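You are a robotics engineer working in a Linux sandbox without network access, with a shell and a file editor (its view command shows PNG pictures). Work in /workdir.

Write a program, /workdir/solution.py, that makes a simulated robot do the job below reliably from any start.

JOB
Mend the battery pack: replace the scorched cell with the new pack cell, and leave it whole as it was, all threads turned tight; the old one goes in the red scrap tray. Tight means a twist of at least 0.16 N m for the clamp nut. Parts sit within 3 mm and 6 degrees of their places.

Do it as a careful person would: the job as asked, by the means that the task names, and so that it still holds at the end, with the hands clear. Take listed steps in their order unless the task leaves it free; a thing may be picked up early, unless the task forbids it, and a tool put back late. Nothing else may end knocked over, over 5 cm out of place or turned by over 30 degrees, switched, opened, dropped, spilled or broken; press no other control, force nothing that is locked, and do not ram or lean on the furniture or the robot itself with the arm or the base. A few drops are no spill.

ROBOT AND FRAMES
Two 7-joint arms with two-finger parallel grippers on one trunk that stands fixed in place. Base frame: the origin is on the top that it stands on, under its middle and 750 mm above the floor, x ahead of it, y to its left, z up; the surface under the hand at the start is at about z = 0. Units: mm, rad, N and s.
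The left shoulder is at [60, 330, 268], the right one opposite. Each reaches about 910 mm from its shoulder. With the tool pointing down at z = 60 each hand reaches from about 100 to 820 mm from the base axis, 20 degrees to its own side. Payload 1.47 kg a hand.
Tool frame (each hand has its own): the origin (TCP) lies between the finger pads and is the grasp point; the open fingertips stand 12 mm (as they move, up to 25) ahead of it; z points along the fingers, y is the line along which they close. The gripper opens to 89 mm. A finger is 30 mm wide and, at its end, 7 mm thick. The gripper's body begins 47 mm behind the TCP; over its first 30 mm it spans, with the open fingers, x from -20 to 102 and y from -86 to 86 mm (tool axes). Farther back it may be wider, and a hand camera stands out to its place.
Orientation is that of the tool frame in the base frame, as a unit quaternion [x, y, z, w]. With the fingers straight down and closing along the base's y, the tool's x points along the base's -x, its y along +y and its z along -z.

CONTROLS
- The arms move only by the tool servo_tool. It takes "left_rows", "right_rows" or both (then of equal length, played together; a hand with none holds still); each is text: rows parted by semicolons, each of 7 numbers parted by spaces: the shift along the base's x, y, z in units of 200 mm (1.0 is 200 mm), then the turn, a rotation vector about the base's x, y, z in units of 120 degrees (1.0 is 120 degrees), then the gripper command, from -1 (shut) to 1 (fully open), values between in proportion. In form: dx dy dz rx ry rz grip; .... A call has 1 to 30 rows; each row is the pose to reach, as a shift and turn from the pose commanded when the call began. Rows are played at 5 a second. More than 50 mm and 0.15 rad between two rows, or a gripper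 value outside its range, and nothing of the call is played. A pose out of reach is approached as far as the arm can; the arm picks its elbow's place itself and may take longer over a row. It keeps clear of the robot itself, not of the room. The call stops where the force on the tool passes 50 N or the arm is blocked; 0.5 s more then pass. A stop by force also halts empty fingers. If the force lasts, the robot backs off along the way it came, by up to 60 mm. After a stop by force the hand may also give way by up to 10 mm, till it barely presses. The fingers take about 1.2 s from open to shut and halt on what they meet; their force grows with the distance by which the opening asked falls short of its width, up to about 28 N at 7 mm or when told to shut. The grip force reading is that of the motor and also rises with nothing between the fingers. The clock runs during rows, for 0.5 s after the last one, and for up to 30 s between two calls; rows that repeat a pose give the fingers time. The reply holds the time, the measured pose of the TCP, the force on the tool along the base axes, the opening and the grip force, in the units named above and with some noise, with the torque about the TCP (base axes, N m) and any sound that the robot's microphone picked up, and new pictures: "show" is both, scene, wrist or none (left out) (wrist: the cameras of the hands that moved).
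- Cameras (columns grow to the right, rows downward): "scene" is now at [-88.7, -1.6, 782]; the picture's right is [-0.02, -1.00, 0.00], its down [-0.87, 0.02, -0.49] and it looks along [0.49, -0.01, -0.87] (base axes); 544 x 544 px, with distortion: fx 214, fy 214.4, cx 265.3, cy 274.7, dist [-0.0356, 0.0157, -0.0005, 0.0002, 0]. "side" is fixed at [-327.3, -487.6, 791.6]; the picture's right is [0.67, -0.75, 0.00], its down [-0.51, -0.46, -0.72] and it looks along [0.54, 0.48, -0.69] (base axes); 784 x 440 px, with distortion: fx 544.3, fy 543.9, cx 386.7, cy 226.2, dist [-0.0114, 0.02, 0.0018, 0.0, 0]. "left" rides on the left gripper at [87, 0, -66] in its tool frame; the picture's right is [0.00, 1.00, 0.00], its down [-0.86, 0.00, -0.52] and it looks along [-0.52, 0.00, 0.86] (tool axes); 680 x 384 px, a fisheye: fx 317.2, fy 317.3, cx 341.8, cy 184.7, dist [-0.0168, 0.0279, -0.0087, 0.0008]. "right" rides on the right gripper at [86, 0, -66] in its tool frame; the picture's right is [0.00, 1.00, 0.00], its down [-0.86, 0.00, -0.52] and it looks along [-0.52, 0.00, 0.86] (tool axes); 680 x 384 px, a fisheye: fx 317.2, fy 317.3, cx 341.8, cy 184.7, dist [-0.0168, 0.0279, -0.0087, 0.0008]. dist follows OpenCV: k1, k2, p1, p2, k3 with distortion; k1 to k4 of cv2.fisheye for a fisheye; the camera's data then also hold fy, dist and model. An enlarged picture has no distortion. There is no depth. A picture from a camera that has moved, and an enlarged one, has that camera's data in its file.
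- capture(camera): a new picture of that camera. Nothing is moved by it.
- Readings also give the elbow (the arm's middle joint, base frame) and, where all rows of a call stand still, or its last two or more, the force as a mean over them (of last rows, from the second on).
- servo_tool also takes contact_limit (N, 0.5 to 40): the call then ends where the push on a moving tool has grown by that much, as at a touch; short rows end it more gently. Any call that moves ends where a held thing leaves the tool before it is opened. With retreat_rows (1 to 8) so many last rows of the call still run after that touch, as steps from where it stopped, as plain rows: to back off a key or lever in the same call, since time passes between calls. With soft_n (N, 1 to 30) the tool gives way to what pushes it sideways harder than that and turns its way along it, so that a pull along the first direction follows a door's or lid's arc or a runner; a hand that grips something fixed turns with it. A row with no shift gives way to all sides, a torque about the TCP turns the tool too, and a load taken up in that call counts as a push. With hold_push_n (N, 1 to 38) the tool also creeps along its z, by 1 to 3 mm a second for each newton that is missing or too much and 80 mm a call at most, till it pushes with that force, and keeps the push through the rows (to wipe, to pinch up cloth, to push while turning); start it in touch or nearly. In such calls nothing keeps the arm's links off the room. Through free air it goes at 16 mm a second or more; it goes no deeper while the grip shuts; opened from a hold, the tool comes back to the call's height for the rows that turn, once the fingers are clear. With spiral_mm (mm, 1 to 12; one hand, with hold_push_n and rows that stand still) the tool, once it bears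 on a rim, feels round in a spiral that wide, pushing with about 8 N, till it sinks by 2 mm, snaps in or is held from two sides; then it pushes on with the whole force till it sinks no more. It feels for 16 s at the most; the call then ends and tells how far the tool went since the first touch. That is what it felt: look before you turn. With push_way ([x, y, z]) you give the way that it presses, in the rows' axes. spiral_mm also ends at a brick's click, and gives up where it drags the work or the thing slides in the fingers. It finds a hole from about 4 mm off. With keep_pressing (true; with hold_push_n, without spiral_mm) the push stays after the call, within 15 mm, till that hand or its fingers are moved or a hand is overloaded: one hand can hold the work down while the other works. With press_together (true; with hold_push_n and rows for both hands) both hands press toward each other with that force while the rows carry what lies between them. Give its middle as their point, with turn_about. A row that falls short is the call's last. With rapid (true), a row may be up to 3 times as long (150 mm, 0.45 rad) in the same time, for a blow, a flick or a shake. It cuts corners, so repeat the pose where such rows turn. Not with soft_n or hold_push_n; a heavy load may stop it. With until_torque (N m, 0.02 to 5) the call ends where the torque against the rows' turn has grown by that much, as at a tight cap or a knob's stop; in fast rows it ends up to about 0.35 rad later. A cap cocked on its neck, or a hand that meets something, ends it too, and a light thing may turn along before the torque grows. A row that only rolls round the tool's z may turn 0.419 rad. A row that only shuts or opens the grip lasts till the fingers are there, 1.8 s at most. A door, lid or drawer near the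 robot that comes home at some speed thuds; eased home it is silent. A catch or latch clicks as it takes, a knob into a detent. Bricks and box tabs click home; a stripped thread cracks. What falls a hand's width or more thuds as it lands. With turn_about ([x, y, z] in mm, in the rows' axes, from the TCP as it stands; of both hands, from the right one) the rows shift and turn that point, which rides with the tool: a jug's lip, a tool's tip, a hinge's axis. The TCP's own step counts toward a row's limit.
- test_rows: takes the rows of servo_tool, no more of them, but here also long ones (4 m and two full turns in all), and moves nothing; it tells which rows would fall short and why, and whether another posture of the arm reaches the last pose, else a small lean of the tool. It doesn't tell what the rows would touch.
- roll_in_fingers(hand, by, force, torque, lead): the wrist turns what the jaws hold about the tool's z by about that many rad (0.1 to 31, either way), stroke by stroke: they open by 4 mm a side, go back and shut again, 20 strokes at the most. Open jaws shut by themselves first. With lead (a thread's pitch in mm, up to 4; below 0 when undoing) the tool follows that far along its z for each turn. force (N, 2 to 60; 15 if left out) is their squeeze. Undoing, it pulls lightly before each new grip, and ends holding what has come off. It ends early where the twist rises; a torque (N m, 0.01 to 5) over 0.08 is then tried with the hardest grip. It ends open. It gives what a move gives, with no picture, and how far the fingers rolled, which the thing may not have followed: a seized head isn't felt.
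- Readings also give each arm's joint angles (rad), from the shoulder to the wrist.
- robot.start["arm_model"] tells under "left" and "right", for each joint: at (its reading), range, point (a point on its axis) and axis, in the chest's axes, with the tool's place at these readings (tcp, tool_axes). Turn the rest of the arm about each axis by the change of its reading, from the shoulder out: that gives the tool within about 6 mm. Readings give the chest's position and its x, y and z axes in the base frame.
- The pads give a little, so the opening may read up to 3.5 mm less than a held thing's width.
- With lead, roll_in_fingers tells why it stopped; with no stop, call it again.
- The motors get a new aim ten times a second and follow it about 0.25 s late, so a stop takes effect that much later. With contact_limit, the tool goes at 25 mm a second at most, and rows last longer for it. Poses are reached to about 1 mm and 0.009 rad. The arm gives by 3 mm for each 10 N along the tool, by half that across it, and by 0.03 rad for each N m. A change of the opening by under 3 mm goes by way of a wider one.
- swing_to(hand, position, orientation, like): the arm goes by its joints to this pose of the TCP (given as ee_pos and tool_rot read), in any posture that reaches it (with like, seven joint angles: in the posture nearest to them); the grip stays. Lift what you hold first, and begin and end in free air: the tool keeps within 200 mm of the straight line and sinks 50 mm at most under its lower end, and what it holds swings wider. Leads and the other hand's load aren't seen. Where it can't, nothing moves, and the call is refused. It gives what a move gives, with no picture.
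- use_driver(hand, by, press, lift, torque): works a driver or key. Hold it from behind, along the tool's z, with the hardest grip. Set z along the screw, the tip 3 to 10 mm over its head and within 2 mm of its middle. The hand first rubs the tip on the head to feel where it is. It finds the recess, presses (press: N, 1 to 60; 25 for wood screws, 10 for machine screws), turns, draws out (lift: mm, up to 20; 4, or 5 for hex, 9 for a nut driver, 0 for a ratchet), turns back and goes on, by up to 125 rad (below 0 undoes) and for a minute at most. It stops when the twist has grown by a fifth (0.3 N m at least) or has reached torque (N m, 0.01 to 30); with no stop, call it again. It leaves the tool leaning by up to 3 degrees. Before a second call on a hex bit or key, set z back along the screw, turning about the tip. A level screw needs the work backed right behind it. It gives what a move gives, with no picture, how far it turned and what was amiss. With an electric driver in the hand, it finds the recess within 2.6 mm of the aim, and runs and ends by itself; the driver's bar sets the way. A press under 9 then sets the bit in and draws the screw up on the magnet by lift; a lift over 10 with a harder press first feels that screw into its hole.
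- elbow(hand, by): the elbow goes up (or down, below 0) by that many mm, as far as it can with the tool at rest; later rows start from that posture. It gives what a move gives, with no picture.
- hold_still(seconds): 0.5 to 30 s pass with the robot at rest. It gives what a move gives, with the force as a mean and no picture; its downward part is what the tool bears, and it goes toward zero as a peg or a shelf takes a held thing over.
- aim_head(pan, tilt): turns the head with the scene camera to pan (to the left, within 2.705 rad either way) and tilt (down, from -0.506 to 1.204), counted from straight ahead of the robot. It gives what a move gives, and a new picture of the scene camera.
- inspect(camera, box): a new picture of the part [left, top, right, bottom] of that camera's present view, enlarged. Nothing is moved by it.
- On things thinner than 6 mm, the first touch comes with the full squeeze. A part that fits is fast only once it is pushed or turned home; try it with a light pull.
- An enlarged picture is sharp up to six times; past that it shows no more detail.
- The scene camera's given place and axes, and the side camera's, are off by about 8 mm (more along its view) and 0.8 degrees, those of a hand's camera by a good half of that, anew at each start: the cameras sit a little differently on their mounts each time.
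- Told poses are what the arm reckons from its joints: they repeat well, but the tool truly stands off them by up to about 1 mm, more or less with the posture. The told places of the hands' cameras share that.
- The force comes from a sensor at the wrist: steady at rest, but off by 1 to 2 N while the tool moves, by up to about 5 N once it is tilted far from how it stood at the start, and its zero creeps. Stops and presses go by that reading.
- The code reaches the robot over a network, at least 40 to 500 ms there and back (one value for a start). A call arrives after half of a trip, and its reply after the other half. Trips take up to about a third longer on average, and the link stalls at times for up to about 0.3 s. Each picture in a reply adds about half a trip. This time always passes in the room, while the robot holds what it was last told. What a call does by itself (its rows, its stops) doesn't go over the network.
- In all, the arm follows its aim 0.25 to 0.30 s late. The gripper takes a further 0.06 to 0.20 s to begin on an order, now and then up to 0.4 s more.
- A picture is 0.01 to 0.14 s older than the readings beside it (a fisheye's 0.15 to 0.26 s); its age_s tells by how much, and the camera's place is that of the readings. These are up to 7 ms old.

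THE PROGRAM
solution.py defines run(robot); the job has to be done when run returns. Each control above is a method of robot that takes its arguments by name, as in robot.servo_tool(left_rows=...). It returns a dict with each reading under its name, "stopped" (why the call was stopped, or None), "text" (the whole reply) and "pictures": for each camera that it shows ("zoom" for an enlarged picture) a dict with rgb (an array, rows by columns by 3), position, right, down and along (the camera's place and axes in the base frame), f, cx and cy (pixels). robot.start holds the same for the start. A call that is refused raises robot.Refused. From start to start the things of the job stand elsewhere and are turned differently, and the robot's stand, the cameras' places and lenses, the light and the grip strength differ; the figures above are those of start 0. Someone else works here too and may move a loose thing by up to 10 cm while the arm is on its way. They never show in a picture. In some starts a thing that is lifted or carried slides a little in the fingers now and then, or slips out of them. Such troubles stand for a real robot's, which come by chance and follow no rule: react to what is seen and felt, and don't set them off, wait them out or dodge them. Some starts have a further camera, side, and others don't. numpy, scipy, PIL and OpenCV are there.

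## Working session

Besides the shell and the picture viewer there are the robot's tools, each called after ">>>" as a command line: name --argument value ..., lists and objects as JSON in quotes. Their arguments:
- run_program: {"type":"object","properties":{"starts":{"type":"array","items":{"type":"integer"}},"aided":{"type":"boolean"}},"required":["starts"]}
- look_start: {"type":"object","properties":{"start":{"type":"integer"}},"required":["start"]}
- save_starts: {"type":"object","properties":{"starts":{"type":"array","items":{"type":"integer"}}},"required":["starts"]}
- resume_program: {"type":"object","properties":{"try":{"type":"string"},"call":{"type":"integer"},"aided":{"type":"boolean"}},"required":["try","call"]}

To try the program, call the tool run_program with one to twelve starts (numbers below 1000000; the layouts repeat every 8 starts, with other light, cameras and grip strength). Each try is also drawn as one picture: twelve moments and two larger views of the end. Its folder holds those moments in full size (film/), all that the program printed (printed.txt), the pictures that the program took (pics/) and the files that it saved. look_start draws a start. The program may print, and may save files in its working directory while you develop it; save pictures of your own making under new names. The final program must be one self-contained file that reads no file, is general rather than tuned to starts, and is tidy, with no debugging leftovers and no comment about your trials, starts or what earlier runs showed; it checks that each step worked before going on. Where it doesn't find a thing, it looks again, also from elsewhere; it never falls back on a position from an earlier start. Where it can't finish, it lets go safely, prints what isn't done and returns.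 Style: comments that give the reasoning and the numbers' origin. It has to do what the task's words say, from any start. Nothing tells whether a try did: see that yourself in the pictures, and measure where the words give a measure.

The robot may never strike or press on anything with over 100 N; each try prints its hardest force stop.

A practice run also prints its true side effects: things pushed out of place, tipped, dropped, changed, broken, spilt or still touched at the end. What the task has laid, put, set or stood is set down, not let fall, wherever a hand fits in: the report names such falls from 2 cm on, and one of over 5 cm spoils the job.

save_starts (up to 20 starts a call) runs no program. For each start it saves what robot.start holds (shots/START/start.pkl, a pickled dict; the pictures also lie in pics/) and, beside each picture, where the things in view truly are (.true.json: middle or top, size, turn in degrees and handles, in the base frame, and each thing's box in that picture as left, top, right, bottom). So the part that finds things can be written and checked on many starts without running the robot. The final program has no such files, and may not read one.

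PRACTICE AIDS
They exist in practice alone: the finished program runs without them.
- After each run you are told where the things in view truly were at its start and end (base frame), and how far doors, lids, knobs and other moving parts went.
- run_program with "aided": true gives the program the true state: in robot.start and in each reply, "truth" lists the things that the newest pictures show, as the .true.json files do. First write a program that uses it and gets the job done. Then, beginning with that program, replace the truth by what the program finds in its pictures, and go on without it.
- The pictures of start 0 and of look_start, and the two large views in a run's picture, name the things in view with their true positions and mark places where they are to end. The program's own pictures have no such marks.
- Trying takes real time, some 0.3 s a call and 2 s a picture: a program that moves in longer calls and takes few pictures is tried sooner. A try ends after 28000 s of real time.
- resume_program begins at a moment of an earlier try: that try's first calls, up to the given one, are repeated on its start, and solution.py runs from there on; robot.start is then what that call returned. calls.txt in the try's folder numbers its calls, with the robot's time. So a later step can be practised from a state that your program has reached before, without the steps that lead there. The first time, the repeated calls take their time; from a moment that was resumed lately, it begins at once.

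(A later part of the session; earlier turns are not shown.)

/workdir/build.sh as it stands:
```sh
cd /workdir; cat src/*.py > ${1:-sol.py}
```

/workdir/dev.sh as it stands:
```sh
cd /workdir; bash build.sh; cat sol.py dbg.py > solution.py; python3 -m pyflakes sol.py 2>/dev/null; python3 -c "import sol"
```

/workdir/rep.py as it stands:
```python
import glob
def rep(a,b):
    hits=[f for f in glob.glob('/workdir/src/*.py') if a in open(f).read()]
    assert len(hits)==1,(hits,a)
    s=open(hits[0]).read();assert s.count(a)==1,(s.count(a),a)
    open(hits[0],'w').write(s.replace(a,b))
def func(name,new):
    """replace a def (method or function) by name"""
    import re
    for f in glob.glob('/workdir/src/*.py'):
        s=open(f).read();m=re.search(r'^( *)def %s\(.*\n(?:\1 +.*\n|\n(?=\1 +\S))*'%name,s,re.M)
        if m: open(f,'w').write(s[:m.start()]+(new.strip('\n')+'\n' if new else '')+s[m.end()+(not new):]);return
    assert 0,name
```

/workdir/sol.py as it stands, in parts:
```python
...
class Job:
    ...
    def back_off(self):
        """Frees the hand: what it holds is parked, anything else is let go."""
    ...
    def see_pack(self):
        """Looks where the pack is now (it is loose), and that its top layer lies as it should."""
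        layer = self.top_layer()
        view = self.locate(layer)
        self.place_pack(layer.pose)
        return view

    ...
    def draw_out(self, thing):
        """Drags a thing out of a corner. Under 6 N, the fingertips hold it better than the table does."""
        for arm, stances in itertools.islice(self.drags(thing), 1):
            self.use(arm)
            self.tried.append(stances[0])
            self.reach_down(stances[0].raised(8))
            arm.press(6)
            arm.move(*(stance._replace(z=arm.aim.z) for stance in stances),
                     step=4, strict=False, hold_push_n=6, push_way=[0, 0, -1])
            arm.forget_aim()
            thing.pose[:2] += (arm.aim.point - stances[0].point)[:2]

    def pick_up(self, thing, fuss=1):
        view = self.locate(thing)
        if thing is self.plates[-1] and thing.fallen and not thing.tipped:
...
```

```bash
cd /workdir && cat lg.sh f.sh; bash lg.sh runs/065_start74 1 200 | cut -c1-200 | head -220
```

```text
# lg.sh dir [from] [to] : condensed log
awk -v a=${2:-0} -v b=${3:-9999} '$1>=a && $1<=b' $1/log.txt | sed 's/ q \[[^]]*\]//; s/: the force on the tool changed.*/ touch/; s/new\///g' | grep -v "capture$\|inspect$" | cut -c1-200
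bash lg.sh runs/$1 $2 $3 | grep -v "PRIOR\|back_off/set_op\|ROUTE\|lift_out\|settle\|every row is\| 0 0\.[0-9 .]* 0$" | sed 's/_travel2\///; s/take_off\///; s/install\///; s/fetch\///; s/ tq .* w / w /; s/ f \[[^]]*\]//; s/ t[0-9]* / /; s/ g [0-9.]*//; s/protection //; s/pressure //; s/locate\/lookouts\///; s/plan_grip.leads_to.reaches test_rows//' | sed "s,[a-z_/<>]*reaches test_rows,,; s#hand would fall short: row [0-9, ]*##" | cut -c1-130; echo
1 t368 _run l [280. 479.1 400.1] f [-0.5 0. -0.3] tq 0.0 w 59.6 g 0.0  
1 t368 ## Trying again: the lid was lost
2 t370 back_off r [155.2 -36.3 196.6] f [-0.1 -0.2 -0.3] tq -0.01 w 0.0 g 23.0  
3 t372 look_for/locate/lookouts/travel r [155.2 -35.8 231.4] f [-0.27 -0.38 -0.12] tq -0.01 w 56.0 g 0.2  
6 t372 SIGHT lid [201.03 -31.24 10. 87.24 0. ] 0.08 0.85 0.85 0.85 0.80 ERR [ 0.03 -1.24 -11. ] 0.2 tilt 176
6 t372 ROUTE [155. -36. 232. 59. 0.] [178. -34. 172. 73. 0.] [201. -31. 153. 87. 0.]
7 t376 look_for/locate/travel r [201.1 -31.5 112.8] f [-0.1 0.2 0.1] tq -0.01 w 56.0 g 0.0  
9 t376 SIGHT lid [201.34 -31.68 10. 87.49 0. ] 0.75 0.75 0.75 0.76 ERR [ 0.34 -1.68 -11. ] 0.5 tilt 176
10 t380 go/take_off/pick_up/locate/lookouts/travel r [201. -31.4 113.1] f [-0.03 -0.25 0.12] tq -0.02 w 56.0 g 0.1  
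12 t380 SIGHT lid [201.37 -31.68 10. 87.45 0. ] 0.75 0.75 0.75 0.74 ERR [ 0.37 -1.68 -11. ] 0.4 tilt 176
13 t380 ROUTE [201. -32. 159. 87. 0.] [ 241. -315. 256. 44. 0.] [ 280. -478. 400. 0. 0.]
14 t388 go/take_off/pick_up/plan_grip/draw_out/drags/gets_to/travel r [ 280.2 -478.4 399.8] f [ 0.16 -0.14 0.17] tq -0.01 w 60.1 g 0.1  
14 t388 ROUTE [280. 478. 400. 0. 0.] [240. 328. 235. -76. 0.] [ 200. -62. 161. -153. 0.]
15 t388 go/take_off/pick_up/plan_grip/draw_out/drags/gets_to/leads_to/reaches test_rows left hand would fall short: row 17 (row 17: the arm would meet the other arm; short by 81.0 mm and 0.0 rad; no
15 t388 ROUTE [280. 478. 400. 0. 0.] [210. 137. 235. 44. 0.] [199. -84. 156. 87. 0.]
16 t388 go/take_off/pick_up/plan_grip/draw_out/drags/gets_to/leads_to/reaches test_rows every row is in reach
17 t391 go/take_off/pick_up/plan_grip/draw_out/use/travel r [ 280.1 -478.3 399.8] f [0.01 0.09 0.09] tq -0.01 w 60.1 g 0.0  
17 t391 ROUTE [280. 478. 400. 0. 0.] [209. 254. 294. -48. 0.] [138. 30. 187. -96. 0.]
18 t396 go/take_off/pick_up/plan_grip/draw_out/use/travel l [137.9 30.5 187.2] f [-0.51 -0.39 -0.14] tq -0.01 w 53.6 g 0.1  
20 t396 SIGHT protection board [136.97 31.59 97. 84.63 0. ] 1.00 1.00 0.97 0.99 ERR [-1.03 1.59 -3. ] -0.4 tilt 0
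20 t396 ROUTE [138. 30. 187. -96. 0.] [169. -27. 153. -4. 0.] [199. -84. 153. 87. 0.]
21 t404 go/take_off/pick_up/plan_grip/draw_out/reach_down/travel l [198.9 -83.8 68.1] f [-0.8 0.5 -0.4] tq -0.02 w 0.0 g 22.8  
22 t405 go/take_off/pick_up/plan_grip/draw_out/reach_down/travel l [199.1 -83.7 68.3] f [-0.44 0.45 -0.04] tq 0.0 w 0.0 g 22.6  
23 t406 go/take_off/pick_up/plan_grip/draw_out/reach_down/settle l [199.1 -83.7 68.3] f [-0.41 0.45 -0.06] tq 0.0 w 0.0 g 22.6  
24 t409 go/take_off/pick_up/plan_grip/draw_out/reach_down/feel l [198.8 -83.9 42.8] f [-0.6 0.4 -0.1] tq 0.0 w 0.0 g 23.5  
25 t412 go/take_off/pick_up/plan_grip/draw_out/press l [200. -85.6 35.1] f [-0.36 1.08 4.22] tq 0.0 w 0.0 g 21.8  
26 t419 go/take_off/pick_up/plan_grip/draw_out l [ 193.7 -191.1 33.8] f [0.1 2.1 6. ] tq -0.02 w 0.0 g 21.9  
27 t422 go/take_off/pick_up/plan_grip/draw_out l [ 191.7 -232.8 33.9] f [-0.65 1.26 6. ] tq -0.02 w 0.0 g 21.7  
27 t422 ## Trying again: no hand got round the lid
28 t424 back_off l [ 191.4 -232.3 71.1] f [-0.6 0.1 0.1] tq -0.01 w 0.0 g 22.6  
28 t424 ROUTE [ 191. -232. 155. 87. 0.] [206. 123. 236. 44. 0.] [280. 478. 400. 0. 0.]
29 t431 go/take_off/pick_up/locate/lookouts/use/travel l [280.5 478.5 399.9] f [-0.54 0.72 0.21] tq -0.01 w 60.1 g 0.0  
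29 t431 ROUTE [ 280. -478. 400. 0. 0.] [ 208. -223. 294. 42. 0.] [137. 32. 187. 85. 0.]
30 t436 go/take_off/pick_up/locate/lookouts/use/travel r [136.2 31.9 186.9] f [-0.06 0.38 -0.37] tq -0.01 w 54.0 g 0.1  
32 t436 SIGHT protection board [138.43 29.86 97. 84.41 0. ] 0.95 0.95 0.97 0.95 ERR [ 0.43 -0.14 -3. ] -0.6 tilt 0
32 t436 ROUTE [137. 32. 187. 85. 0.] [166. -74. 163. 86. 0.] [ 194. -180. 153. 87. 0.]
32 t436 ROUTE [137. 32. 187. 85. 0.] [166. -74. 163. 86. 0.] [ 194. -180. 153. 87. 0.]
33 t441 go/take_off/pick_up/locate/lookouts/travel r [ 194.1 -180.1 140. ] f [-0.4 -0.2 0.1] tq -0.01 w 55.6 g 0.1  
35 t441 SIGHT lid [ 194.8 -170.68 10. 86.87 0. ] 0.83 0.83 0.71 0.81 ERR [-0.2 0.32 0. ] -0.1 tilt 180
36 t444 go/take_off/pick_up/locate/travel r [ 194.9 -170.1 130.5] f [-0.17 0.06 -0.29] tq -0.01 w 55.6 g 0.0  
38 t444 SIGHT lid [ 194.86 -171. 10. 86.82 0. ] 0.85 0.85 0.85 0.86 ERR [-0.14 -0. 0. ] -0.2 tilt 180
39 t444 ROUTE [ 195. -171. 158. 87. 0.] [ 297. -445. 265. 43. 0.] [ 280. -478. 400. 0. 0.]
40 t450 go/take_off/pick_up/plan_grip/gets_to/travel r [ 280.7 -478.1 399.5] f [-0.33 -0.21 0.1 ] tq -0.01 w 59.6 g 0.1  
40 t450 ROUTE [280. 478. 400. 0. 0.] [176. 126. 231. -47. 0.] [ 192. -226. 168. -93. 0.]
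41 t450 go/take_off/pick_up/plan_grip/gets_to/leads_to/reaches test_rows left hand would fall short: row 3, 6 (row 3: the arm would meet the other arm; short by 7.0 mm and 0.017 rad;
41 t450 ROUTE [280. 478. 400. 0. 0.] [176. 126. 231. -47. 0.] [ 192. -226. 168. -93. 0.]
42 t450 go/take_off/pick_up/plan_grip/gets_to/leads_to/reaches test_rows left hand would fall short: row 3, 6 (row 3: the arm would meet the other arm; short by 7.0 mm and 0.017 rad;
42 t450 ROUTE [280. 478. 400. 0. 0.] [206. 246. 232. -47. -5.] [ 192. -226. 170. -93. -10.]
43 t450 go/take_off/pick_up/plan_grip/gets_to/leads_to/reaches test_rows left hand would fall short: row 3, 6 (row 3: the arm would meet the other arm; short by 21.0 mm and 0.035 rad;
43 t450 ROUTE [280. 478. 400. 0. 0.] [206. 246. 232. -47. -5.] [ 192. -226. 170. -93. -10.]
44 t450 go/take_off/pick_up/plan_grip/gets_to/leads_to/reaches test_rows left hand would fall short: row 3, 6 (row 3: the arm would meet the other arm; short by 21.0 mm and 0.035 rad;
44 t450 ROUTE [280. 478. 400. 0. 0.] [206. 126. 231. 43. 0.] [ 192. -226. 156. 87. 0.]
45 t450 go/take_off/pick_up/plan_grip/gets_to/leads_to/reaches test_rows left hand would fall short: row 6 (row 6: the arm would meet the other arm; short by 40.0 mm and 0.0 rad; no c
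45 t450 ROUTE [280. 478. 400. 0. 0.] [206. 126. 231. 43. 0.] [ 192. -226. 156. 87. 0.]
46 t450 go/take_off/pick_up/plan_grip/gets_to/leads_to/reaches test_rows left hand would fall short: row 6 (row 6: the arm would meet the other arm; short by 40.0 mm and 0.0 rad; no c
46 t450 ROUTE [280. 478. 400. 0. 0.] [236. 186. 232. 43. 7.] [ 192. -226. 179. 87. 15.]
47 t450 go/take_off/pick_up/plan_grip/gets_to/leads_to/reaches test_rows left hand would fall short: row 3, 6 (row 3: the arm would meet the other arm; short by 26.0 mm and 0.052 rad;
47 t450 ROUTE [280. 478. 400. 0. 0.] [236. 186. 232. 43. 7.] [ 192. -226. 179. 87. 15.]
48 t450 go/take_off/pick_up/plan_grip/gets_to/leads_to/reaches test_rows left hand would fall short: row 3, 6 (row 3: the arm would meet the other arm; short by 26.0 mm and 0.052 rad;
48 t450 ROUTE [280. 478. 400. 0. 0.] [206. 186. 232. 43. -5.] [ 192. -226. 155. 87. -10.]
49 t450 go/take_off/pick_up/plan_grip/gets_to/leads_to/reaches test_rows left hand would fall short: row 6 (row 6: the arm would meet the other arm; short by 35.0 mm and 0.0 rad; no c
49 t450 ROUTE [280. 478. 400. 0. 0.] [176. 126. 231. -47. 0.] [ 192. -226. 168. -93. 0.]
50 t450 go/take_off/pick_up/plan_grip/gets_to/leads_to/reaches test_rows left hand would fall short: row 3, 6 (row 3: the arm would meet the other arm; short by 7.0 mm and 0.017 rad;
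50 t450 ROUTE [280. 478. 400. 0. 0.] [206. 255. 232. -47. -10.] [ 193. -209. 188. -93. -20.]
51 t450 go/take_off/pick_up/plan_grip/gets_to/leads_to/reaches test_rows left hand would fall short: row 3, 4, 6 (row 3: the arm would meet the other arm; short by 23.0 mm and 0.035 r
51 t450 ROUTE [280. 478. 400. 0. 0.] [206. 246. 232. -47. -5.] [ 192. -226. 170. -93. -10.]
52 t450 go/take_off/pick_up/plan_grip/gets_to/leads_to/reaches test_rows left hand would fall short: row 3, 6 (row 3: the arm would meet the other arm; short by 21.0 mm and 0.035 rad;
52 t450 ROUTE [280. 478. 400. 0. 0.] [206. 126. 232. -47. 7.] [ 192. -226. 175. -93. 15.]
53 t450 go/take_off/pick_up/plan_grip/gets_to/leads_to/reaches test_rows left hand would fall short: row 6 (row 6: the arm would meet the other arm; short by 29.0 mm and 0.0 rad; no c
53 t450 ROUTE [280. 478. 400. 0. 0.] [206. 126. 231. 43. 0.] [ 192. -226. 156. 87. 0.]
54 t450 go/take_off/pick_up/plan_grip/gets_to/leads_to/reaches test_rows left hand would fall short: row 6 (row 6: the arm would meet the other arm; short by 40.0 mm and 0.0 rad; no c
54 t450 ROUTE [280. 478. 400. 0. 0.] [236. 186. 232. 43. 7.] [ 192. -226. 179. 87. 15.]
55 t450 go/take_off/pick_up/plan_grip/gets_to/leads_to/reaches test_rows left hand would fall short: row 3, 6 (row 3: the arm would meet the other arm; short by 26.0 mm and 0.052 rad;
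55 t450 ROUTE [280. 478. 400. 0. 0.] [206. 186. 232. 43. -5.] [ 192. -226. 155. 87. -10.]
56 t450 go/take_off/pick_up/plan_grip/gets_to/leads_to/reaches test_rows left hand would fall short: row 6 (row 6: the arm would meet the other arm; short by 35.0 mm and 0.0 rad; no c
56 t450 ROUTE [ 280. -478. 400. 0. 0.] [ 269. -419. 235. 43. 0.] [ 198. -119. 157. 87. 0.]
57 t450 go/take_off/pick_up/plan_grip/draw_out/drags/gets_to/leads_to/reaches test_rows every row is in reach
57 t450 ROUTE [ 280. -478. 400. 0. 0.] [ 269. -419. 234. 43. 0.] [ 198. -119. 157. 87. 0.]
58 t464 go/take_off/pick_up/plan_grip/draw_out/reach_down/travel r [ 197.6 -118.2 68.5] f [ 0.1 -0.2 -0.2] tq -0.02 w 0.0 g 23.0  
59 t466 go/take_off/pick_up/plan_grip/draw_out/reach_down/settle r [ 197.9 -118.3 68.4] f [-0.06 -0.38 -0.15] tq -0.02 w 0.0 g 22.5  
60 t468 go/take_off/pick_up/plan_grip/draw_out/reach_down/feel r [ 197.8 -118.8 43.7] f [-0.1 -0.3 -0.1] tq -0.01 w 0.0 g 22.5  
61 t471 go/take_off/pick_up/plan_grip/draw_out/press r [ 198.6 -117.7 34.4] f [-0.06 -0.83 3.83] tq -0.02 w 0.0 g 21.5  
62 t476 go/take_off/pick_up/plan_grip/draw_out r [ 168.7 -116. 34.3] f [ 0.9 -0.2 7.1] tq -0.01 w 0.0 g 22.1  
62 t476 ## Trying again: no hand got round the lid
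63 t478 back_off r [ 166.8 -117.3 71.7] f [ 0. 0.1 -0.6] tq -0.02 w 0.0 g 22.8  
63 t478 ROUTE [ 167. -117. 153. 87. -0.] [ 166. -143. 153. 87. -0.] [ 166. -168. 153. 87. 0.]
63 t478 ROUTE [ 167. -117. 153. 87. -0.] [ 166. -143. 153. 87. -0.] [ 166. -168. 153. 87. 0.]
64 t480 go/take_off/pick_up/locate/lookouts/travel r [ 166.4 -168.9 148.1] f [-0.4 -0.2 0. ] tq -0.01 w 55.6 g 0.0  
66 t480 SIGHT lid [ 165.15 -169.91 10. 87.04 0. ] 0.86 0.86 0.86 0.86 ERR [ 0.15 -0.91 0. ] 0.0 tilt 180
68 t480 go/take_off/pick_up/plan_grip/gets_to/leads_to/reaches test_rows every row is in reach
69 t485 go/take_off/pick_up/travel r [ 163.3 -205.7 64.9] f [-0.6 -0.3 -0.2] tq 0.02 w 54.5 g 0.0  
70 t487 go/take_off/pick_up/take/reach_down/travel r [ 163.6 -205.6 54.6] f [-0.19 -0.21 -0.5 ] tq -0.02 w 54.5 g 0.0  
71 t488 go/take_off/pick_up/take/reach_down/settle r [ 163.6 -205.5 54.7] f [-0.14 -0.25 -0.42] tq -0.01 w 54.5 g 0.0  
72 t491 go/take_off/pick_up/take/reach_down/feel r [ 164.1 -206. 30. ] f [-0.4 -0.3 -0.4] tq 0.0 w 54.5 g 0.1  
73 t493 go/take_off/pick_up/take/grasp/set_opening r [ 164.1 -205.9 30. ] f [-0.22 -0.23 -0.01] tq -0.01 w 40.0 g 26.9  
74 t495 go/take_off/pick_up/take/lift_load/lift_out r [ 164.1 -205.8 32. ] f [-0.24 -0.27 -0.86] tq -0.03 w 40.0 g 26.8  
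75 t497 go/take_off/pick_up/take/lift_load/lift_out r [ 163.9 -206. 35. ] f [-0.23 -0.38 -0.78] tq -0.01 w 40.0 g 27.2  
76 t499 go/take_off/pick_up/take/lift_load/lift_out r [ 163.9 -205.3 65. ] f [-0.21 -0.3 -0.76] tq -0.01 w 40.0 g 26.9  
76 t499 ROUTE [ 163. -205. 158. 87. -20.] [ 208. -316. 158. 44. -20.] [ 432. -547. 158. 0. -20.]
77 t499 go/take_off/park/parking_place/<genexpr>/leads_to/reaches test_rows every row is in reach
77 t499 ROUTE [ 163. -205. 158. 87. -20.] [ 208. -316. 158. 44. -20.] [ 432. -547. 158. 0. -20.]
78 t506 go/take_off/park/set_down/travel r [ 432.4 -547.2 65.1] f [-0.5 -0.5 -0.6] tq -0.04 w 40.0 g 27.6  
80 t506 HOLD lid [31.24 0.02 13.46] [ 0.16 -20. ] 0.29 0.57 0.41 0.31 0.47 ERR [-11.73 -0.34 -3.11] -0.8 tilt 180
80 t506 PRIOR lid ERR [-0.52 0.56 0.26] -1.0 tilt 180
81 t508 go/take_off/park/set_down r [ 443.5 -546.4 58.7] f [-0.3 -0.1 -0.5] tq -0.01 w 40.0 g 26.6  
82 t512 go/take_off/park/set_down/feel r [ 443.6 -546.4 30.3] f [-0.6 0.1 -0.1] tq 0.0 w 40.0 g 27.0 stopped in row 17 (right hand) touch
83 t514 go/take_off/park/set_down/release/set_opening r [ 443.7 -546.5 30.3] f [-0.1 -0.2 -0.5] tq -0.02 w 48.0 g 0.1  
84 t515 go/take_off/park/set_down r [ 443.7 -546. 60.5] f [-0.4 -0.1 0.1] tq -0.03 w 48.0 g 0.0  
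85 t517 go/take_off/locate/lookouts/travel r [ 468.2 -546.9 97.1] f [-0.05 -0.33 -0.25] tq -0.02 w 56.0 g 0.0  
87 t517 SIGHT lid [ 480.11 -546.6 10. 0.36 0. ] 0.67 0.79 0.63 0.79 0.78 ERR [ 0.11 -0.6 0. ] -0.6 tilt 180
87 t517 ## OK
88 t521 install/fetch/pick_up/locate/lookouts/travel r [ 480.1 -546.6 100. ] f [-0.39 -0.38 -0.29] tq 0.0 w 56.0 g 0.1  
90 t521 SIGHT lid [ 479.76 -546.41 10. 0.37 0. ] 0.74 0.74 0.75 0.75 ERR [-0.24 -0.41 0. ] -0.6 tilt 180
92 t521 install/fetch/pick_up/plan_grip/gets_to/leads_to/reaches test_rows every row is in reach
93 t525 install/fetch/pick_up/travel r [ 461.2 -546.2 61.1] f [-0.21 -0.3 -0.35] tq -0.01 w 54.0 g 0.0  
94 t526 install/fetch/pick_up/take/reach_down/travel r [ 461.6 -546.3 51.1] f [-0.37 -0.33 -0.12] tq -0.01 w 54.0 g 0.0  
95 t528 install/fetch/pick_up/take/reach_down/settle r [ 461.6 -546.3 51.3] f [-0.37 -0.22 -0.03] tq -0.01 w 54.0 g 0.0  
96 t531 install/fetch/pick_up/take/reach_down/feel r [ 461.4 -546.5 26.5] f [-0.5 0. 0. ] tq -0.01 w 54.0 g 0.1  
97 t533 install/fetch/pick_up/take/grasp/set_opening r [ 461.3 -546.4 26.4] f [-0.65 -0.2 0.18] tq -0.02 w 40.0 g 26.7  
98 t534 install/fetch/pick_up/take/lift_load/lift_out r [ 461.3 -546.5 28.4] f [-0.37 -0.24 -0.88] tq -0.01 w 40.0 g 27.2  
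99 t536 install/fetch/pick_up/take/lift_load/lift_out r [ 461.4 -546.5 31.1] f [-0.44 -0.28 -0.56] tq -0.02 w 40.0 g 27.2  
100 t538 install/fetch/pick_up/take/lift_load/lift_out r [ 461.1 -546.2 61.2] f [-0.52 -0.1 -0.61] tq -0.02 w 40.0 g 27.6  
101 t538 install/fetch/park/parking_place/<genexpr>/leads_to/reaches test_rows every row is in reach
102 t541 install/fetch/park/set_down/travel r [ 449.5 -545.8 61.8] f [-0.4 -0.35 -0.51] tq -0.02 w 40.0 g 27.4  
104 t541 HOLD lid [10.85 0.12 20.3 ] [-0.04 0. ] 0.41 0.57 0.41 0.38 0.49 ERR [-7.77 0.12 -3.57] -0.3 tilt 180
104 t541 PRIOR lid ERR [-0.04 0.05 0.4 ] -0.1 tilt 180
105 t543 install/fetch/park/set_down r [ 457.3 -546.1 54.8] f [-0.5 0. -0.8] tq -0.02 w 40.0 g 27.0  
106 t547 install/fetch/park/set_down/feel r [ 457.9 -546. 26.5] f [-0.3 -0.3 -0.5] tq -0.01 w 40.0 g 27.3 stopped in row 17 (right hand) touch
107 t549 install/fetch/park/set_down/release/set_opening r [ 456.8 -546.1 26.4] f [-0.3 -0.3 -0.1] tq -0.02 w 48.0 g 0.1  
108 t551 install/fetch/park/set_down r [ 457.2 -545.7 56.5] f [-0.5 -0.5 0. ] tq -0.02 w 48.0 g 0.1  
108 t551 ROUTE [ 458. -546. 156. -0. -0.] [ 268. -378. 156. 42. -0.] [138. 30. 187. 84. 0.]
108 t551 ROUTE [ 458. -546. 156. -0. -0.] [ 268. -378. 156. 42. -0.] [138. 30. 187. 84. 0.]
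109 t557 install/fetch/see_pack/locate/lookouts/travel r [137.8 30.7 186.9] f [-0.23 0.14 -0.29] tq -0.01 w 54.0 g 0.1  
111 t557 SIGHT protection board [138.51 30.07 97. 84.45 0. ] 0.99 0.99 0.99 0.98 ERR [ 0.51 0.07 -3. ] -0.5 tilt 0
111 t557 ROUTE [138. 30. 187. 84. 0.] [ 274. -378. 153. 42. 0.] [ 469. -546. 153. -0. 0.]
111 t557 ROUTE [138. 30. 187. 84. 0.] [ 274. -378. 153. 42. 0.] [ 469. -546. 153. -0. 0.]
112 t565 install/fetch/pick_up/locate/lookouts/travel r [ 467.9 -545.2 95.8] f [-0.5 -0.1 -0.3] tq -0.01 w 56.0 g 0.1  
114 t565 SIGHT lid [ 476.16 -545.81 10. -0.26 0. ] 0.72 0.72 0.65 0.72 ERR [0.16 0.19 0. ] -0.3 tilt 180
116 t565 install/fetch/pick_up/plan_grip/gets_to/leads_to/reaches test_rows every row is in reach
117 t569 install/fetch/pick_up/travel r [ 475. -545. 61.2] f [ 0.04 -0.12 -0.44] tq -0.02 w 54.0 g 0.2  
118 t570 install/fetch/pick_up/take/reach_down/travel r [ 475.4 -545.2 51.3] f [-0.09 -0.29 -0.23] tq -0.02 w 54.0 g 0.0  
119 t572 install/fetch/pick_up/take/reach_down/settle r [ 475.5 -545.2 51.3] f [-0.32 -0.16 -0.33] tq -0.02 w 54.0 g 0.2  
120 t573 install/fetch/pick_up/take/reach_down/settle r [ 476.5 -545.9 51. ] f [-0.27 0.02 -0.34] tq -0.02 w 54.0 g 0.0  
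121 t576 install/fetch/pick_up/take/reach_down/feel r [ 476.1 -546.5 26. ] f [0.1 0. 0.2] tq -0.01 w 54.0 g 0.0  
122 t578 install/fetch/pick_up/take/grasp/set_opening r [ 476.2 -546.5 26.2] f [-0.06 -0.13 0.16] tq -0.02 w 40.0 g 27.2  
123 t580 install/fetch/pick_up/take/lift_load/lift_out r [ 476.4 -546.3 28. ] f [-0.25 -0.24 -0.67] tq -0.02 w 40.0 g 26.8  
124 t582 install/fetch/pick_up/take/lift_load/lift_out r [ 476.3 -546.4 30.9] f [-0.25 -0.24 -0.59] tq -0.02 w 40.0 g 27.5  
125 t584 install/fetch/pick_up/take/lift_load/lift_out r [ 476.1 -546.2 61.1] f [-0.41 -0.18 -0.72] tq -0.02 w 40.0 g 26.8  
125 t584 ROUTE [ 476. -546. 214. -0. 0.] [ 233. -338. 214. 34. 0.] [230. 110. 340. 69. 0.]
126 t591 install/fetch/turn_over/travel r [230.9 90.3 334.4] f [ 0.9 -0.9 -0.3] tq -0.02 w 29.3 g 0.0 stopped in row 30 (right hand): the held thing left the tool; the commanded pose is now the measur
126 t591 ## Trying again: the lid slipped out of the fingers
127 t593 back_off/set_opening r [229.8 90.3 334.3] f [-0.37 -0.11 -0.21] tq -0.02 w 36.8 g 0.2  
128 t595 back_off r [230.4 90.3 374.2] f [-0.3 0.1 -0.4] tq -0.02 w 37.2 g 0.0  
128 t595 ROUTE [231. 90. 374. 67. -0.] [ 255. -194. 387. 34. -0.] [ 280. -478. 400. 0. 0.]
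129 t600 look_for/locate/lookouts/use/travel r [ 278.8 -478.5 399.7] f [-0.16 -0.58 -0.38] tq -0.02 w 60.1 g 0.1  
129 t600 ROUTE [280. 478. 400. 0. 0.] [209. 254. 376. -48. 0.] [139. 30. 351. -96. 0.]
130 t604 look_for/locate/lookouts/use/travel l [138.5 30.3 351.5] f [-0.3 -0.55 0.23] tq 0.01 w 54.0 g 0.2  
132 t604 SIGHT protection board [136.84 31.14 97. 84.76 0. ] 0.94 0.94 0.94 0.90 ERR [-1.16 1.14 -3. ] -0.2 tilt 0
132 t604 ROUTE [139. 30. 351. -96. 0.] [ 184. 60. 380. -104. 0.] [ 230. 90. 408. -113. 0.]
132 t604 ROUTE [139. 30. 351. -96. 0.] [ 184. 60. 380. -104. 0.] [ 230. 90. 408. -113. 0.]
133 t609 look_for/locate/lookouts/travel l [230.7 90.3 408.5] f [-0.02 0.25 0.18] tq -0.01 w 56.0 g 0.0  
135 t609 SIGHT lid [201.22 82.63 10. 90.45 0. ] 0.75 0.75 0.72 ERR [ -2.78 -0.37 -12. ] 0.4 tilt 162
136 t613 look_for/locate/travel l [201.5 82.5 133.9] f [-0.5 0. 0.1] tq 0.01 w 56.0 g 0.1  
138 t613 SIGHT lid [202.98 83.51 11.28 90.35 -3.01] 0.57 0.74 0.71 0.73 0.55 ERR [ -1.02 0.51 -10.72] 0.3 tilt 162
139 t616 install/fetch/pick_up/locate/lookouts/travel l [202.9 83.4 134.1] f [-0.32 0.02 -0.05] tq 0.0 w 56.0 g 0.1  
141 t616 SIGHT lid [203.01 83.48 12.18 90.22 -2.5 ] 0.55 0.75 0.75 0.75 0.58 ERR [-0.99 0.48 -9.82] 0.2 tilt 162
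143 t616 install/fetch/pick_up/plan_grip/draw_out/drags/gets_to/leads_to/reaches test_rows every row is in reach
144 t624 install/fetch/pick_up/plan_grip/draw_out/reach_down/travel l [187.6 53.1 77.8] f [-0.4 -0.1 -0.1] tq 0.0 w 0.0 g 22.4  
145 t626 install/fetch/pick_up/plan_grip/draw_out/reach_down/settle l [187.5 53.2 77.9] f [-0.47 -0.11 -0.19] tq 0.0 w 0.0 g 22.8  
146 t627 install/fetch/pick_up/plan_grip/draw_out/reach_down/settle l [186.4 53.1 76.8] f [-0.55 -0.13 -0.09] tq 0.0 w 0.0 g 22.1  
147 t630 install/fetch/pick_up/plan_grip/draw_out/reach_down/feel l [186.7 53.2 52.2] f [-0.7 -0.2 0. ] tq 0.0 w 0.0 g 22.0  
148 t633 install/fetch/pick_up/plan_grip/draw_out/press l [186.6 53.1 45.7] f [-1. 1.16 4.51] tq -0.03 w 0.0 g 22.0  
149 t640 install/fetch/pick_up/plan_grip/draw_out l [187.4 -56.1 35.8] f [-1.1 0.8 5.7] tq 0.0 w 0.0 g 21.8  
150 t644 install/fetch/pick_up/plan_grip/draw_out l [160. -97.5 37.3] f [2.9 0.8 7.1] tq 0.02 w 0.0 g 21.8  
150 t644 ## Trying again: no hand got round the lid
151 t648 back_off l [163.9 -97.7 92.7] f [-0.7 -0.3 0.1] tq 0.0 w 0.0 g 21.9  ['the left forearm leant on something, up to 44 N', 'hardest press of base, trunk or arm so far: 41 N']
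152 t650 unwind l [163.6 -97.4 400.8] f [-0.6 -0.1 -0.1] tq -0.01 w 0.0 g 22.4  ['hardest press of base, trunk or arm so far: 41 N']
153 t655 unwind l [330. 330.1 399.7] f [-0.3 0. 0.1] tq 0.01 w 0.0 g 22.1  ['hardest press of base, trunk or arm so far: 41 N']
153 t655 ROUTE [330. 330. 400. 0. -0.] [253. 251. 265. -45. -0.] [176. -67. 206. -90. 0.]
153 t655 ROUTE [330. 330. 400. 0. -0.] [253. 251. 265. -45. -0.] [176. -67. 206. -90. 0.]
154 t660 install/fetch/pick_up/locate/lookouts/travel l [176.1 -67.5 130.3] f [-0.4 0.2 0.2] tq -0.01 w 56.0 g 0.1  ['hardest press of base, trunk or arm so far: 41 N']
156 t660 SIGHT lid [191.54 -47.53 10.78 76.01 -4.2 ] 0.67 0.88 0.86 0.86 0.75 ERR [-1.46 1.47 -7.22] 0.0 tilt 177
157 t664 install/fetch/pick_up/locate/travel l [191.3 -47.6 130.3] f [-0.41 0.08 0.02] tq 0.0 w 56.0 g 0.1  ['hardest press of base, trunk or arm so far: 41 N']
159 t664 SIGHT lid [191.59 -48.79 11.54 76.07 -4.6 ] 0.58 0.90 0.89 0.80 0.90 ERR [-1.41 0.21 -6.46] 0.1 tilt 177
161 t664 install/fetch/pick_up/plan_grip/gets_to/leads_to/reaches test_rows every row is in reach
162 t668 install/fetch/pick_up/travel l [184.2 -86.6 64.4] f [ 1.3 -0.1 6.2] tq -0.02 w 46.1 g 0.0  ['hardest press of base, trunk or arm so far: 41 N']
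163 t670 install/fetch/pick_up/take/reach_down/travel l [185.6 -88.8 59.1] f [ 6.6 -1.85 19.26] tq 0.01 w 45.6 g 0.0  ['hardest press of base, trunk or arm so far: 41 N']
163 t670 ## Trying again: the left arm did not get where it was sent
164 t673 back_off/set_opening l [184.9 -88.5 56.5] f [ 4.5 -6.6 11.2] tq 0.27 w 53.6 g 0.0  ['hardest press of base, trunk or arm so far: 41 N']
165 t675 back_off l [180.9 -82.5 89.2] f [-0.5 0.5 0.2] tq -0.01 w 54.0 g 0.1  ['hardest press of base, trunk or arm so far: 41 N']
166 t677 install/fetch/pick_up/locate/lookouts/travel l [192.2 -49.3 129.8] f [-0.65 0.26 0.15] tq 0.0 w 55.6 g 0.1  ['hardest press of base, trunk or arm so far: 41 N']
168 t677 SIGHT lid [190.77 -49.03 10. 76.42 -0. ] 0.75 0.75 0.79 0.72 ERR [-1.23 -0.03 0. ] 0.4 tilt 180
169 t677 ROUTE [ 192. -49. 156. -104. 0.] [185. -76. 156. -14. 7.] [ 178. -103. 156. 76. 15.]
170 t677 install/fetch/pick_up/plan_grip/gets_to/leads_to/reaches test_rows every row is in reach
170 t677 ROUTE [ 192. -49. 156. -104. 0.] [185. -76. 156. -14. 7.] [ 178. -103. 156. 76. 15.]
171 t686 install/fetch/pick_up/travel l [ 178. -103.3 64. ] f [-0.6 0.1 0.4] tq -0.02 w 53.6 g 0.0  ['hardest press of base, trunk or arm so far: 41 N']
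172 t687 install/fetch/pick_up/travel l [ 178.1 -103.1 64.4] f [-0.57 -0.05 0.43] tq -0.01 w 53.6 g 0.0  ['hardest press of base, trunk or arm so far: 41 N']
173 t689 install/fetch/pick_up/take/reach_down/travel l [ 178.2 -102.8 54.6] f [-0.54 0.02 0.34] tq -0.01 w 53.6 g 0.0  ['hardest press of base, trunk or arm so far: 41 N']
174 t691 install/fetch/pick_up/take/reach_down/settle l [ 178.3 -102.9 54.6] f [-0.53 0.09 0.47] tq 0.0 w 53.6 g 0.2  ['hardest press of base, trunk or arm so far: 41 N']
175 t692 install/fetch/pick_up/take/reach_down/settle l [ 177.6 -103.1 54.5] f [-0.58 0.09 0.35] tq -0.01 w 53.6 g 0.2  ['hardest press of base, trunk or arm so far: 41 N']
176 t695 install/fetch/pick_up/take/reach_down/feel l [ 178.2 -103.5 29.3] f [ 1.1 -0.1 1.3] tq -0.03 w 53.6 g 0.1  ['hardest press of base, trunk or arm so far: 41 N']
177 t697 install/fetch/pick_up/take/grasp/set_opening l [ 177.4 -103.4 29. ] f [-0.22 -0.06 0.91] tq -0.01 w 40.0 g 27.4  ['hardest press of base, trunk or arm so far: 41 N']
178 t699 install/fetch/pick_up/take/lift_load/lift_out l [ 177.4 -103.4 31. ] f [-0.43 0.08 0.17] tq -0.02 w 40.0 g 27.5  ['hardest press of base, trunk or arm so far: 41 N']
179 t700 install/fetch/pick_up/take/lift_load/lift_out l [ 177.3 -103.3 33.8] f [-0.59 -0.08 -0.02] tq -0.02 w 40.0 g 26.9  ['hardest press of base, trunk or arm so far: 41 N']
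180 t702 install/fetch/pick_up/take/lift_load/lift_out l [ 177.2 -102.9 64. ] f [-0.53 0.11 0.2 ] tq -0.01 w 40.0 g 27.4  ['hardest press of base, trunk or arm so far: 41 N']
180 t702 ROUTE [ 178. -103. 196. 76. 15.] [137. -82. 196. -52. 15.] [ 156. -180. 196. -180. 15.]
181 t702 install/fetch/park/parking_place/<genexpr>/leads_to/reaches test_rows left hand would fall short: row 3, 4, 5, 6 (row 3: the arm would meet the other arm; short by 49.0 mm and 1.1
181 t702 ROUTE [ 178. -103. 157. 76. 15.] [ 111. -141. 157. 38. 15.] [ 44. -180. 157. 0. 15.]
182 t702 install/fetch/park/parking_place/<genexpr>/leads_to/reaches test_rows left hand would fall short: row 2, 3, 4, 5, 6 (row 2: the arm would meet the other arm; short by 38.0 mm and 0
182 t702 ROUTE [ 178. -103. 205. 76. 15.] [147. -82. 205. -52. 15.] [ 176. -180. 205. -180. 15.]
183 t702 install/fetch/park/parking_place/<genexpr>/leads_to/reaches test_rows left hand would fall short: row 3, 4, 5, 6 (row 3: the arm would meet the other arm; short by 25.0 mm and 0.54
183 t702 ROUTE [ 178. -103. 157. 76. 15.] [ 121. -141. 157. 38. 15.] [ 64. -180. 157. 0. 15.]
184 t702 install/fetch/park/parking_place/<genexpr>/leads_to/reaches test_rows left hand would fall short: row 2, 3, 4, 5, 6 (row 2: the arm would meet the other arm; short by 31.0 mm and 0
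184 t702 ROUTE [ 178. -103. 196. 76. 15.] [137. -82. 196. -52. 15.] [ 156. -180. 196. -180. 15.]
185 t702 install/fetch/park/parking_place/<genexpr>/leads_to/reaches test_rows left hand would fall short: row 3, 4, 5, 6 (row 3: the arm would meet the other arm; short by 49.0 mm and 1.1
185 t702 ROUTE [ 178. -103. 157. 76. 15.] [ 111. -141. 157. 38. 15.] [ 44. -180. 157. 0. 15.]
186 t702 install/fetch/park/parking_place/<genexpr>/leads_to/reaches test_rows left hand would fall short: row 2, 3, 4, 5, 6 (row 2: the arm would meet the other arm; short by 38.0 mm and 0
186 t702 ROUTE [ 178. -103. 205. 76. 15.] [147. -82. 205. -52. 15.] [ 176. -180. 205. -180. 15.]
187 t702 install/fetch/park/parking_place/<genexpr>/leads_to/reaches test_rows left hand would fall short: row 3, 4, 5, 6 (row 3: the arm would meet the other arm; short by 25.0 mm and 0.54
187 t702 ROUTE [ 178. -103. 157. 76. 15.] [ 121. -141. 157. 38. 15.] [ 64. -180. 157. 0. 15.]
```

View /workdir/runs/065_start74/film.png

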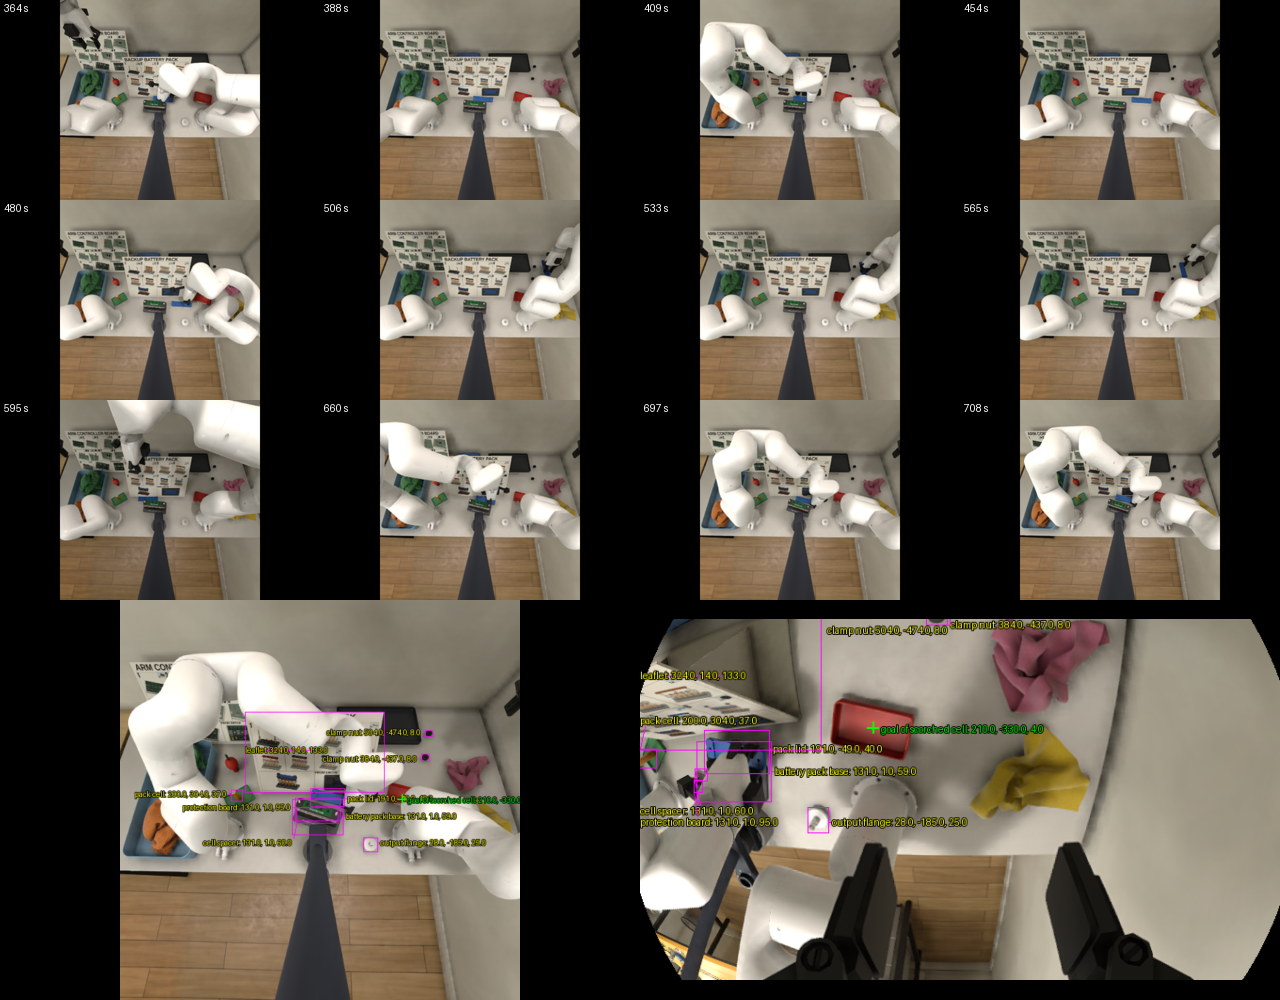

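```bash
cd /workdir && awk '$1>=143 && $1<=152' runs/065_start74/log.txt | cut -c1-330; cat dbg.py; cat kin.py | head -60
```

```text
143 t616 install/fetch/pick_up/plan_grip/draw_out/drags/gets_to/leads_to/reaches test_rows every row is in reach
144 t624 install/fetch/pick_up/plan_grip/draw_out/reach_down/travel l [187.6 53.1 77.8] f [-0.4 -0.1 -0.1] tq 0.0 w 0.0 g 22.4 q [ 2.31 -0.7 -1.38 2.67 -0.62 0.89 -1.64]  
145 t626 install/fetch/pick_up/plan_grip/draw_out/reach_down/settle l [187.5 53.2 77.9] f [-0.47 -0.11 -0.19] tq 0.0 w 0.0 g 22.8 q [ 2.31 -0.7 -1.38 2.68 -0.62 0.88 -1.64]  
146 t627 install/fetch/pick_up/plan_grip/draw_out/reach_down/settle l [186.4 53.1 76.8] f [-0.55 -0.13 -0.09] tq 0.0 w 0.0 g 22.1 q [ 2.32 -0.71 -1.4 2.67 -0.62 0.89 -1.65]  
147 t630 install/fetch/pick_up/plan_grip/draw_out/reach_down/feel l [186.7 53.2 52.2] f [-0.7 -0.2 0. ] tq 0.0 w 0.0 g 22.0 q [ 2.41 -0.66 -1.52 2.68 -0.65 0.79 -1.66]  
148 t633 install/fetch/pick_up/plan_grip/draw_out/press l [186.6 53.1 45.7] f [-1. 1.16 4.51] tq -0.03 w 0.0 g 22.0 q [ 2.44 -0.65 -1.56 2.68 -0.66 0.77 -1.66]  
149 t640 install/fetch/pick_up/plan_grip/draw_out l [187.4 -56.1 35.8] f [-1.1 0.8 5.7] tq 0.0 w 0.0 g 21.8 q [ 3.03 -0.71 -1.9 2.36 -0.65 0.77 -1.53]  
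150 t644 install/fetch/pick_up/plan_grip/draw_out l [160. -97.5 37.3] f [2.9 0.8 7.1] tq 0.02 w 0.0 g 21.8 q [ 3.08 -1.12 -1.76 2.21 -1.04 1.05 -1.2 ]  
150 t644 ## Trying again: no hand got round the lid
151 t648 back_off l [163.9 -97.7 92.7] f [-0.7 -0.3 0.1] tq 0.0 w 0.0 g 21.9 q [ 3.02 -1.12 -1.6 2.2 -0.98 1.18 -1.2 ]  ['the left forearm leant on something, up to 44 N', 'hardest press of base, trunk or arm so far: 41 N']
152 t650 unwind l [163.6 -97.4 400.8] f [-0.6 -0.1 -0.1] tq -0.01 w 0.0 g 22.4 q [ 2.99 -0.65 -1.24 1.58 -0.38 1.72 -1.4 ]  ['hardest press of base, trunk or arm so far: 41 N']


# ---- development log (not part of the program)
import time as _time, sys as _sys, pickle as _pickle
np.set_printoptions(precision=1,suppress=True,linewidth=220)
_LOG=open('log.txt','w');_N=[0,0.0];_TRUTH={}
def _log(*a): _LOG.write(' '.join(' '.join(str(x).split()) for x in (_N[0],'t%.0f'%_N[1],*a))+'\n');_LOG.flush()
_print=print
def print(*a): _log('##',*a);(a[0]=='Done:' and 'tighten' not in a[1]) or _print(_N[0],*[x if 'Traceback' in x or 'File' in x else x[:110] for x in a])
def _p(p): return np.r_[p[:3],np.array(p[3:5])/DEG]
class _Robot:
    def __init__(s,r): s.r=r;s.start=r.start;s.Refused=r.Refused
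    def __getattr__(s,k):
        def f(**kw):
            r=getattr(s.r,k)(**kw);_N[0]+=1;_N[1]=r.get('time',_N[1])
            if r.get('truth'): _TRUTH['t']=r['truth']
            side=kw.get('hand') or ('left' if 'left_rows' in kw else 'right' if 'right_rows' in kw else None)
            st=[];fr=_sys._getframe(1)
            while fr and fr.f_code.co_name not in('persist','run'): st.append(fr.f_code.co_name);fr=fr.f_back
            st='/'.join(x for x in st[::-1] if x not in('play','move'))
            if side and k!='test_rows': _log(st,side[0],np.array(r[side+'_ee_pos']),'f',np.array(r.get(side+'_mean force') or r[side+'_force']),'tq',r[side+'_torque'][2],'w',r[side+'_gripper_width'],'g',r[side+'_grasp_force'],'q',np.array(r[side+'_joint angles']),(r['stopped'] or '')[:110],[l for l in r['text'].split('\n') if not l.startswith(('left','right','chest','head','time','stopped'))] or '')
            else: _log(st,k+(' '+r['text'][:110] if k=='test_rows' else ''))
            return r
        return f
_NAMES={'lid':'pack lid','bus bar':'copper bus bar','left nut':'clamp nut','right nut':'clamp nut','new cell':'pack cell','spacer':'cell spacer','red tray':'red scrap tray'}
def _err(thing,pose):
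    ts=[t for t in _TRUTH.get('t',[]) if t['name']==_NAMES.get(thing.name,thing.name)]
    if not ts: return ''
    c=lambda t:np.array([*t.get('centre',t.get('top'))[:2],t.get('foot_top_z',[0,26])[1]])
    t=min(ts,key=lambda t:np.linalg.norm(c(t)-pose[:3]));return 'ERR %s %.1f tilt %s'%(pose[:3]-c(t),0 if thing.round else wrap(pose[3]-t['yaw']*DEG,np.pi)/DEG,t.get('tilt'))
_Q=[]
def _wrap(owner,name,after):
    old=owner[name] if isinstance(owner,dict) else getattr(owner,name)
    def new(*a,**k):
        r=old(*a,**k);after(r,*a);return r
    owner.__setitem__(name,new) if isinstance(owner,dict) else setattr(owner,name,new)
def _qs():
    s=' '.join('%.2f'%q for q in (_Q if len(_Q)<9 else _Q[:1]+[max(_Q[1:])]+_Q[-3:]));_Q.clear();return s
_wrap(globals(),'fit_pose',lambda r,*a:_Q.append(r[1]))
_wrap(globals(),'mounting',lambda r,*a:_log('  MOUNT',_p(r[0]),r[1][:3]/DEG,r[1][3:],'q %.2f'%r[2],_qs(),'FIX',r[1].round(5).tolist()))
_wrap(Job,'sight',lambda r,s,t,*a:_log('  SIGHT',t.name,r and _p(t.pose),_qs(),r and _err(t,t.pose)))
_wrap(Job,'measure_hold',lambda r,s:_log('  HOLD',s.arm.load.name,s.arm.hold.offset,np.array(s.arm.hold[1:])/DEG,_qs(),_err(s.arm.load,s.arm.load_pose())))
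_mh=Job.measure_hold
def _mh2(s):
    a=s.arm;p=a.load_pose();t=a.load;r=_mh(s);_log('  PRIOR',t.name,_err(t,p));return r
Job.measure_hold=_mh2
_wrap(Job,'touch',lambda r,s,t,*a:_log('  TOUCH',t.name,'%.1f'%r))
_wrap(Job,'calibrate',lambda r,s:_log('  LEAFLET',s.room.drawing+[70.5,100]))
_wrap(Room,'route',lambda r,*a:r and apart(r[0],r[-1])>40 and _log('  ROUTE',*[_p(x).round() for x in r[:3]]))
_run=run
def run(robot):
    try: _run(_Robot(robot))
    except Exception:
        import traceback;print(traceback.format_exc()[-1500:])
import pickle, numpy as np
from scipy.spatial.transform import Rotation as Rot
M=pickle.load(open('shots/0/start.pkl','rb'))['arm_model']
def fk(side,q):
    m=M[side];R=np.eye(3);t=np.array([0,0,267.9]);pts=[]
    for a,p,d in zip(m['axis'],m['point'],np.array(q)-m['at']):
        p=np.array(p);pts.append(R@p+t)
        r=Rot.from_rotvec(np.array(a)/np.linalg.norm(a)*d).as_matrix()
        t=t+R@(p-r@p);R=R@r
    return R@m['tcp']+t,R@np.array(m['tool_axes']).T,np.array(pts)
```

```bash
cd /workdir && python3 - <<'E'
from rep import *
rep("""            thing.pose[:2] += (arm.aim.point - stances[0].point)[:2]
""","""            thing.pose[:2] += (arm.aim.point - stances[0].point)[:2]
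            self.back_off()
            self.see_pack()             # the thing may have nudged it
""")
E
bash dev.sh
```

```text
(no output)
```

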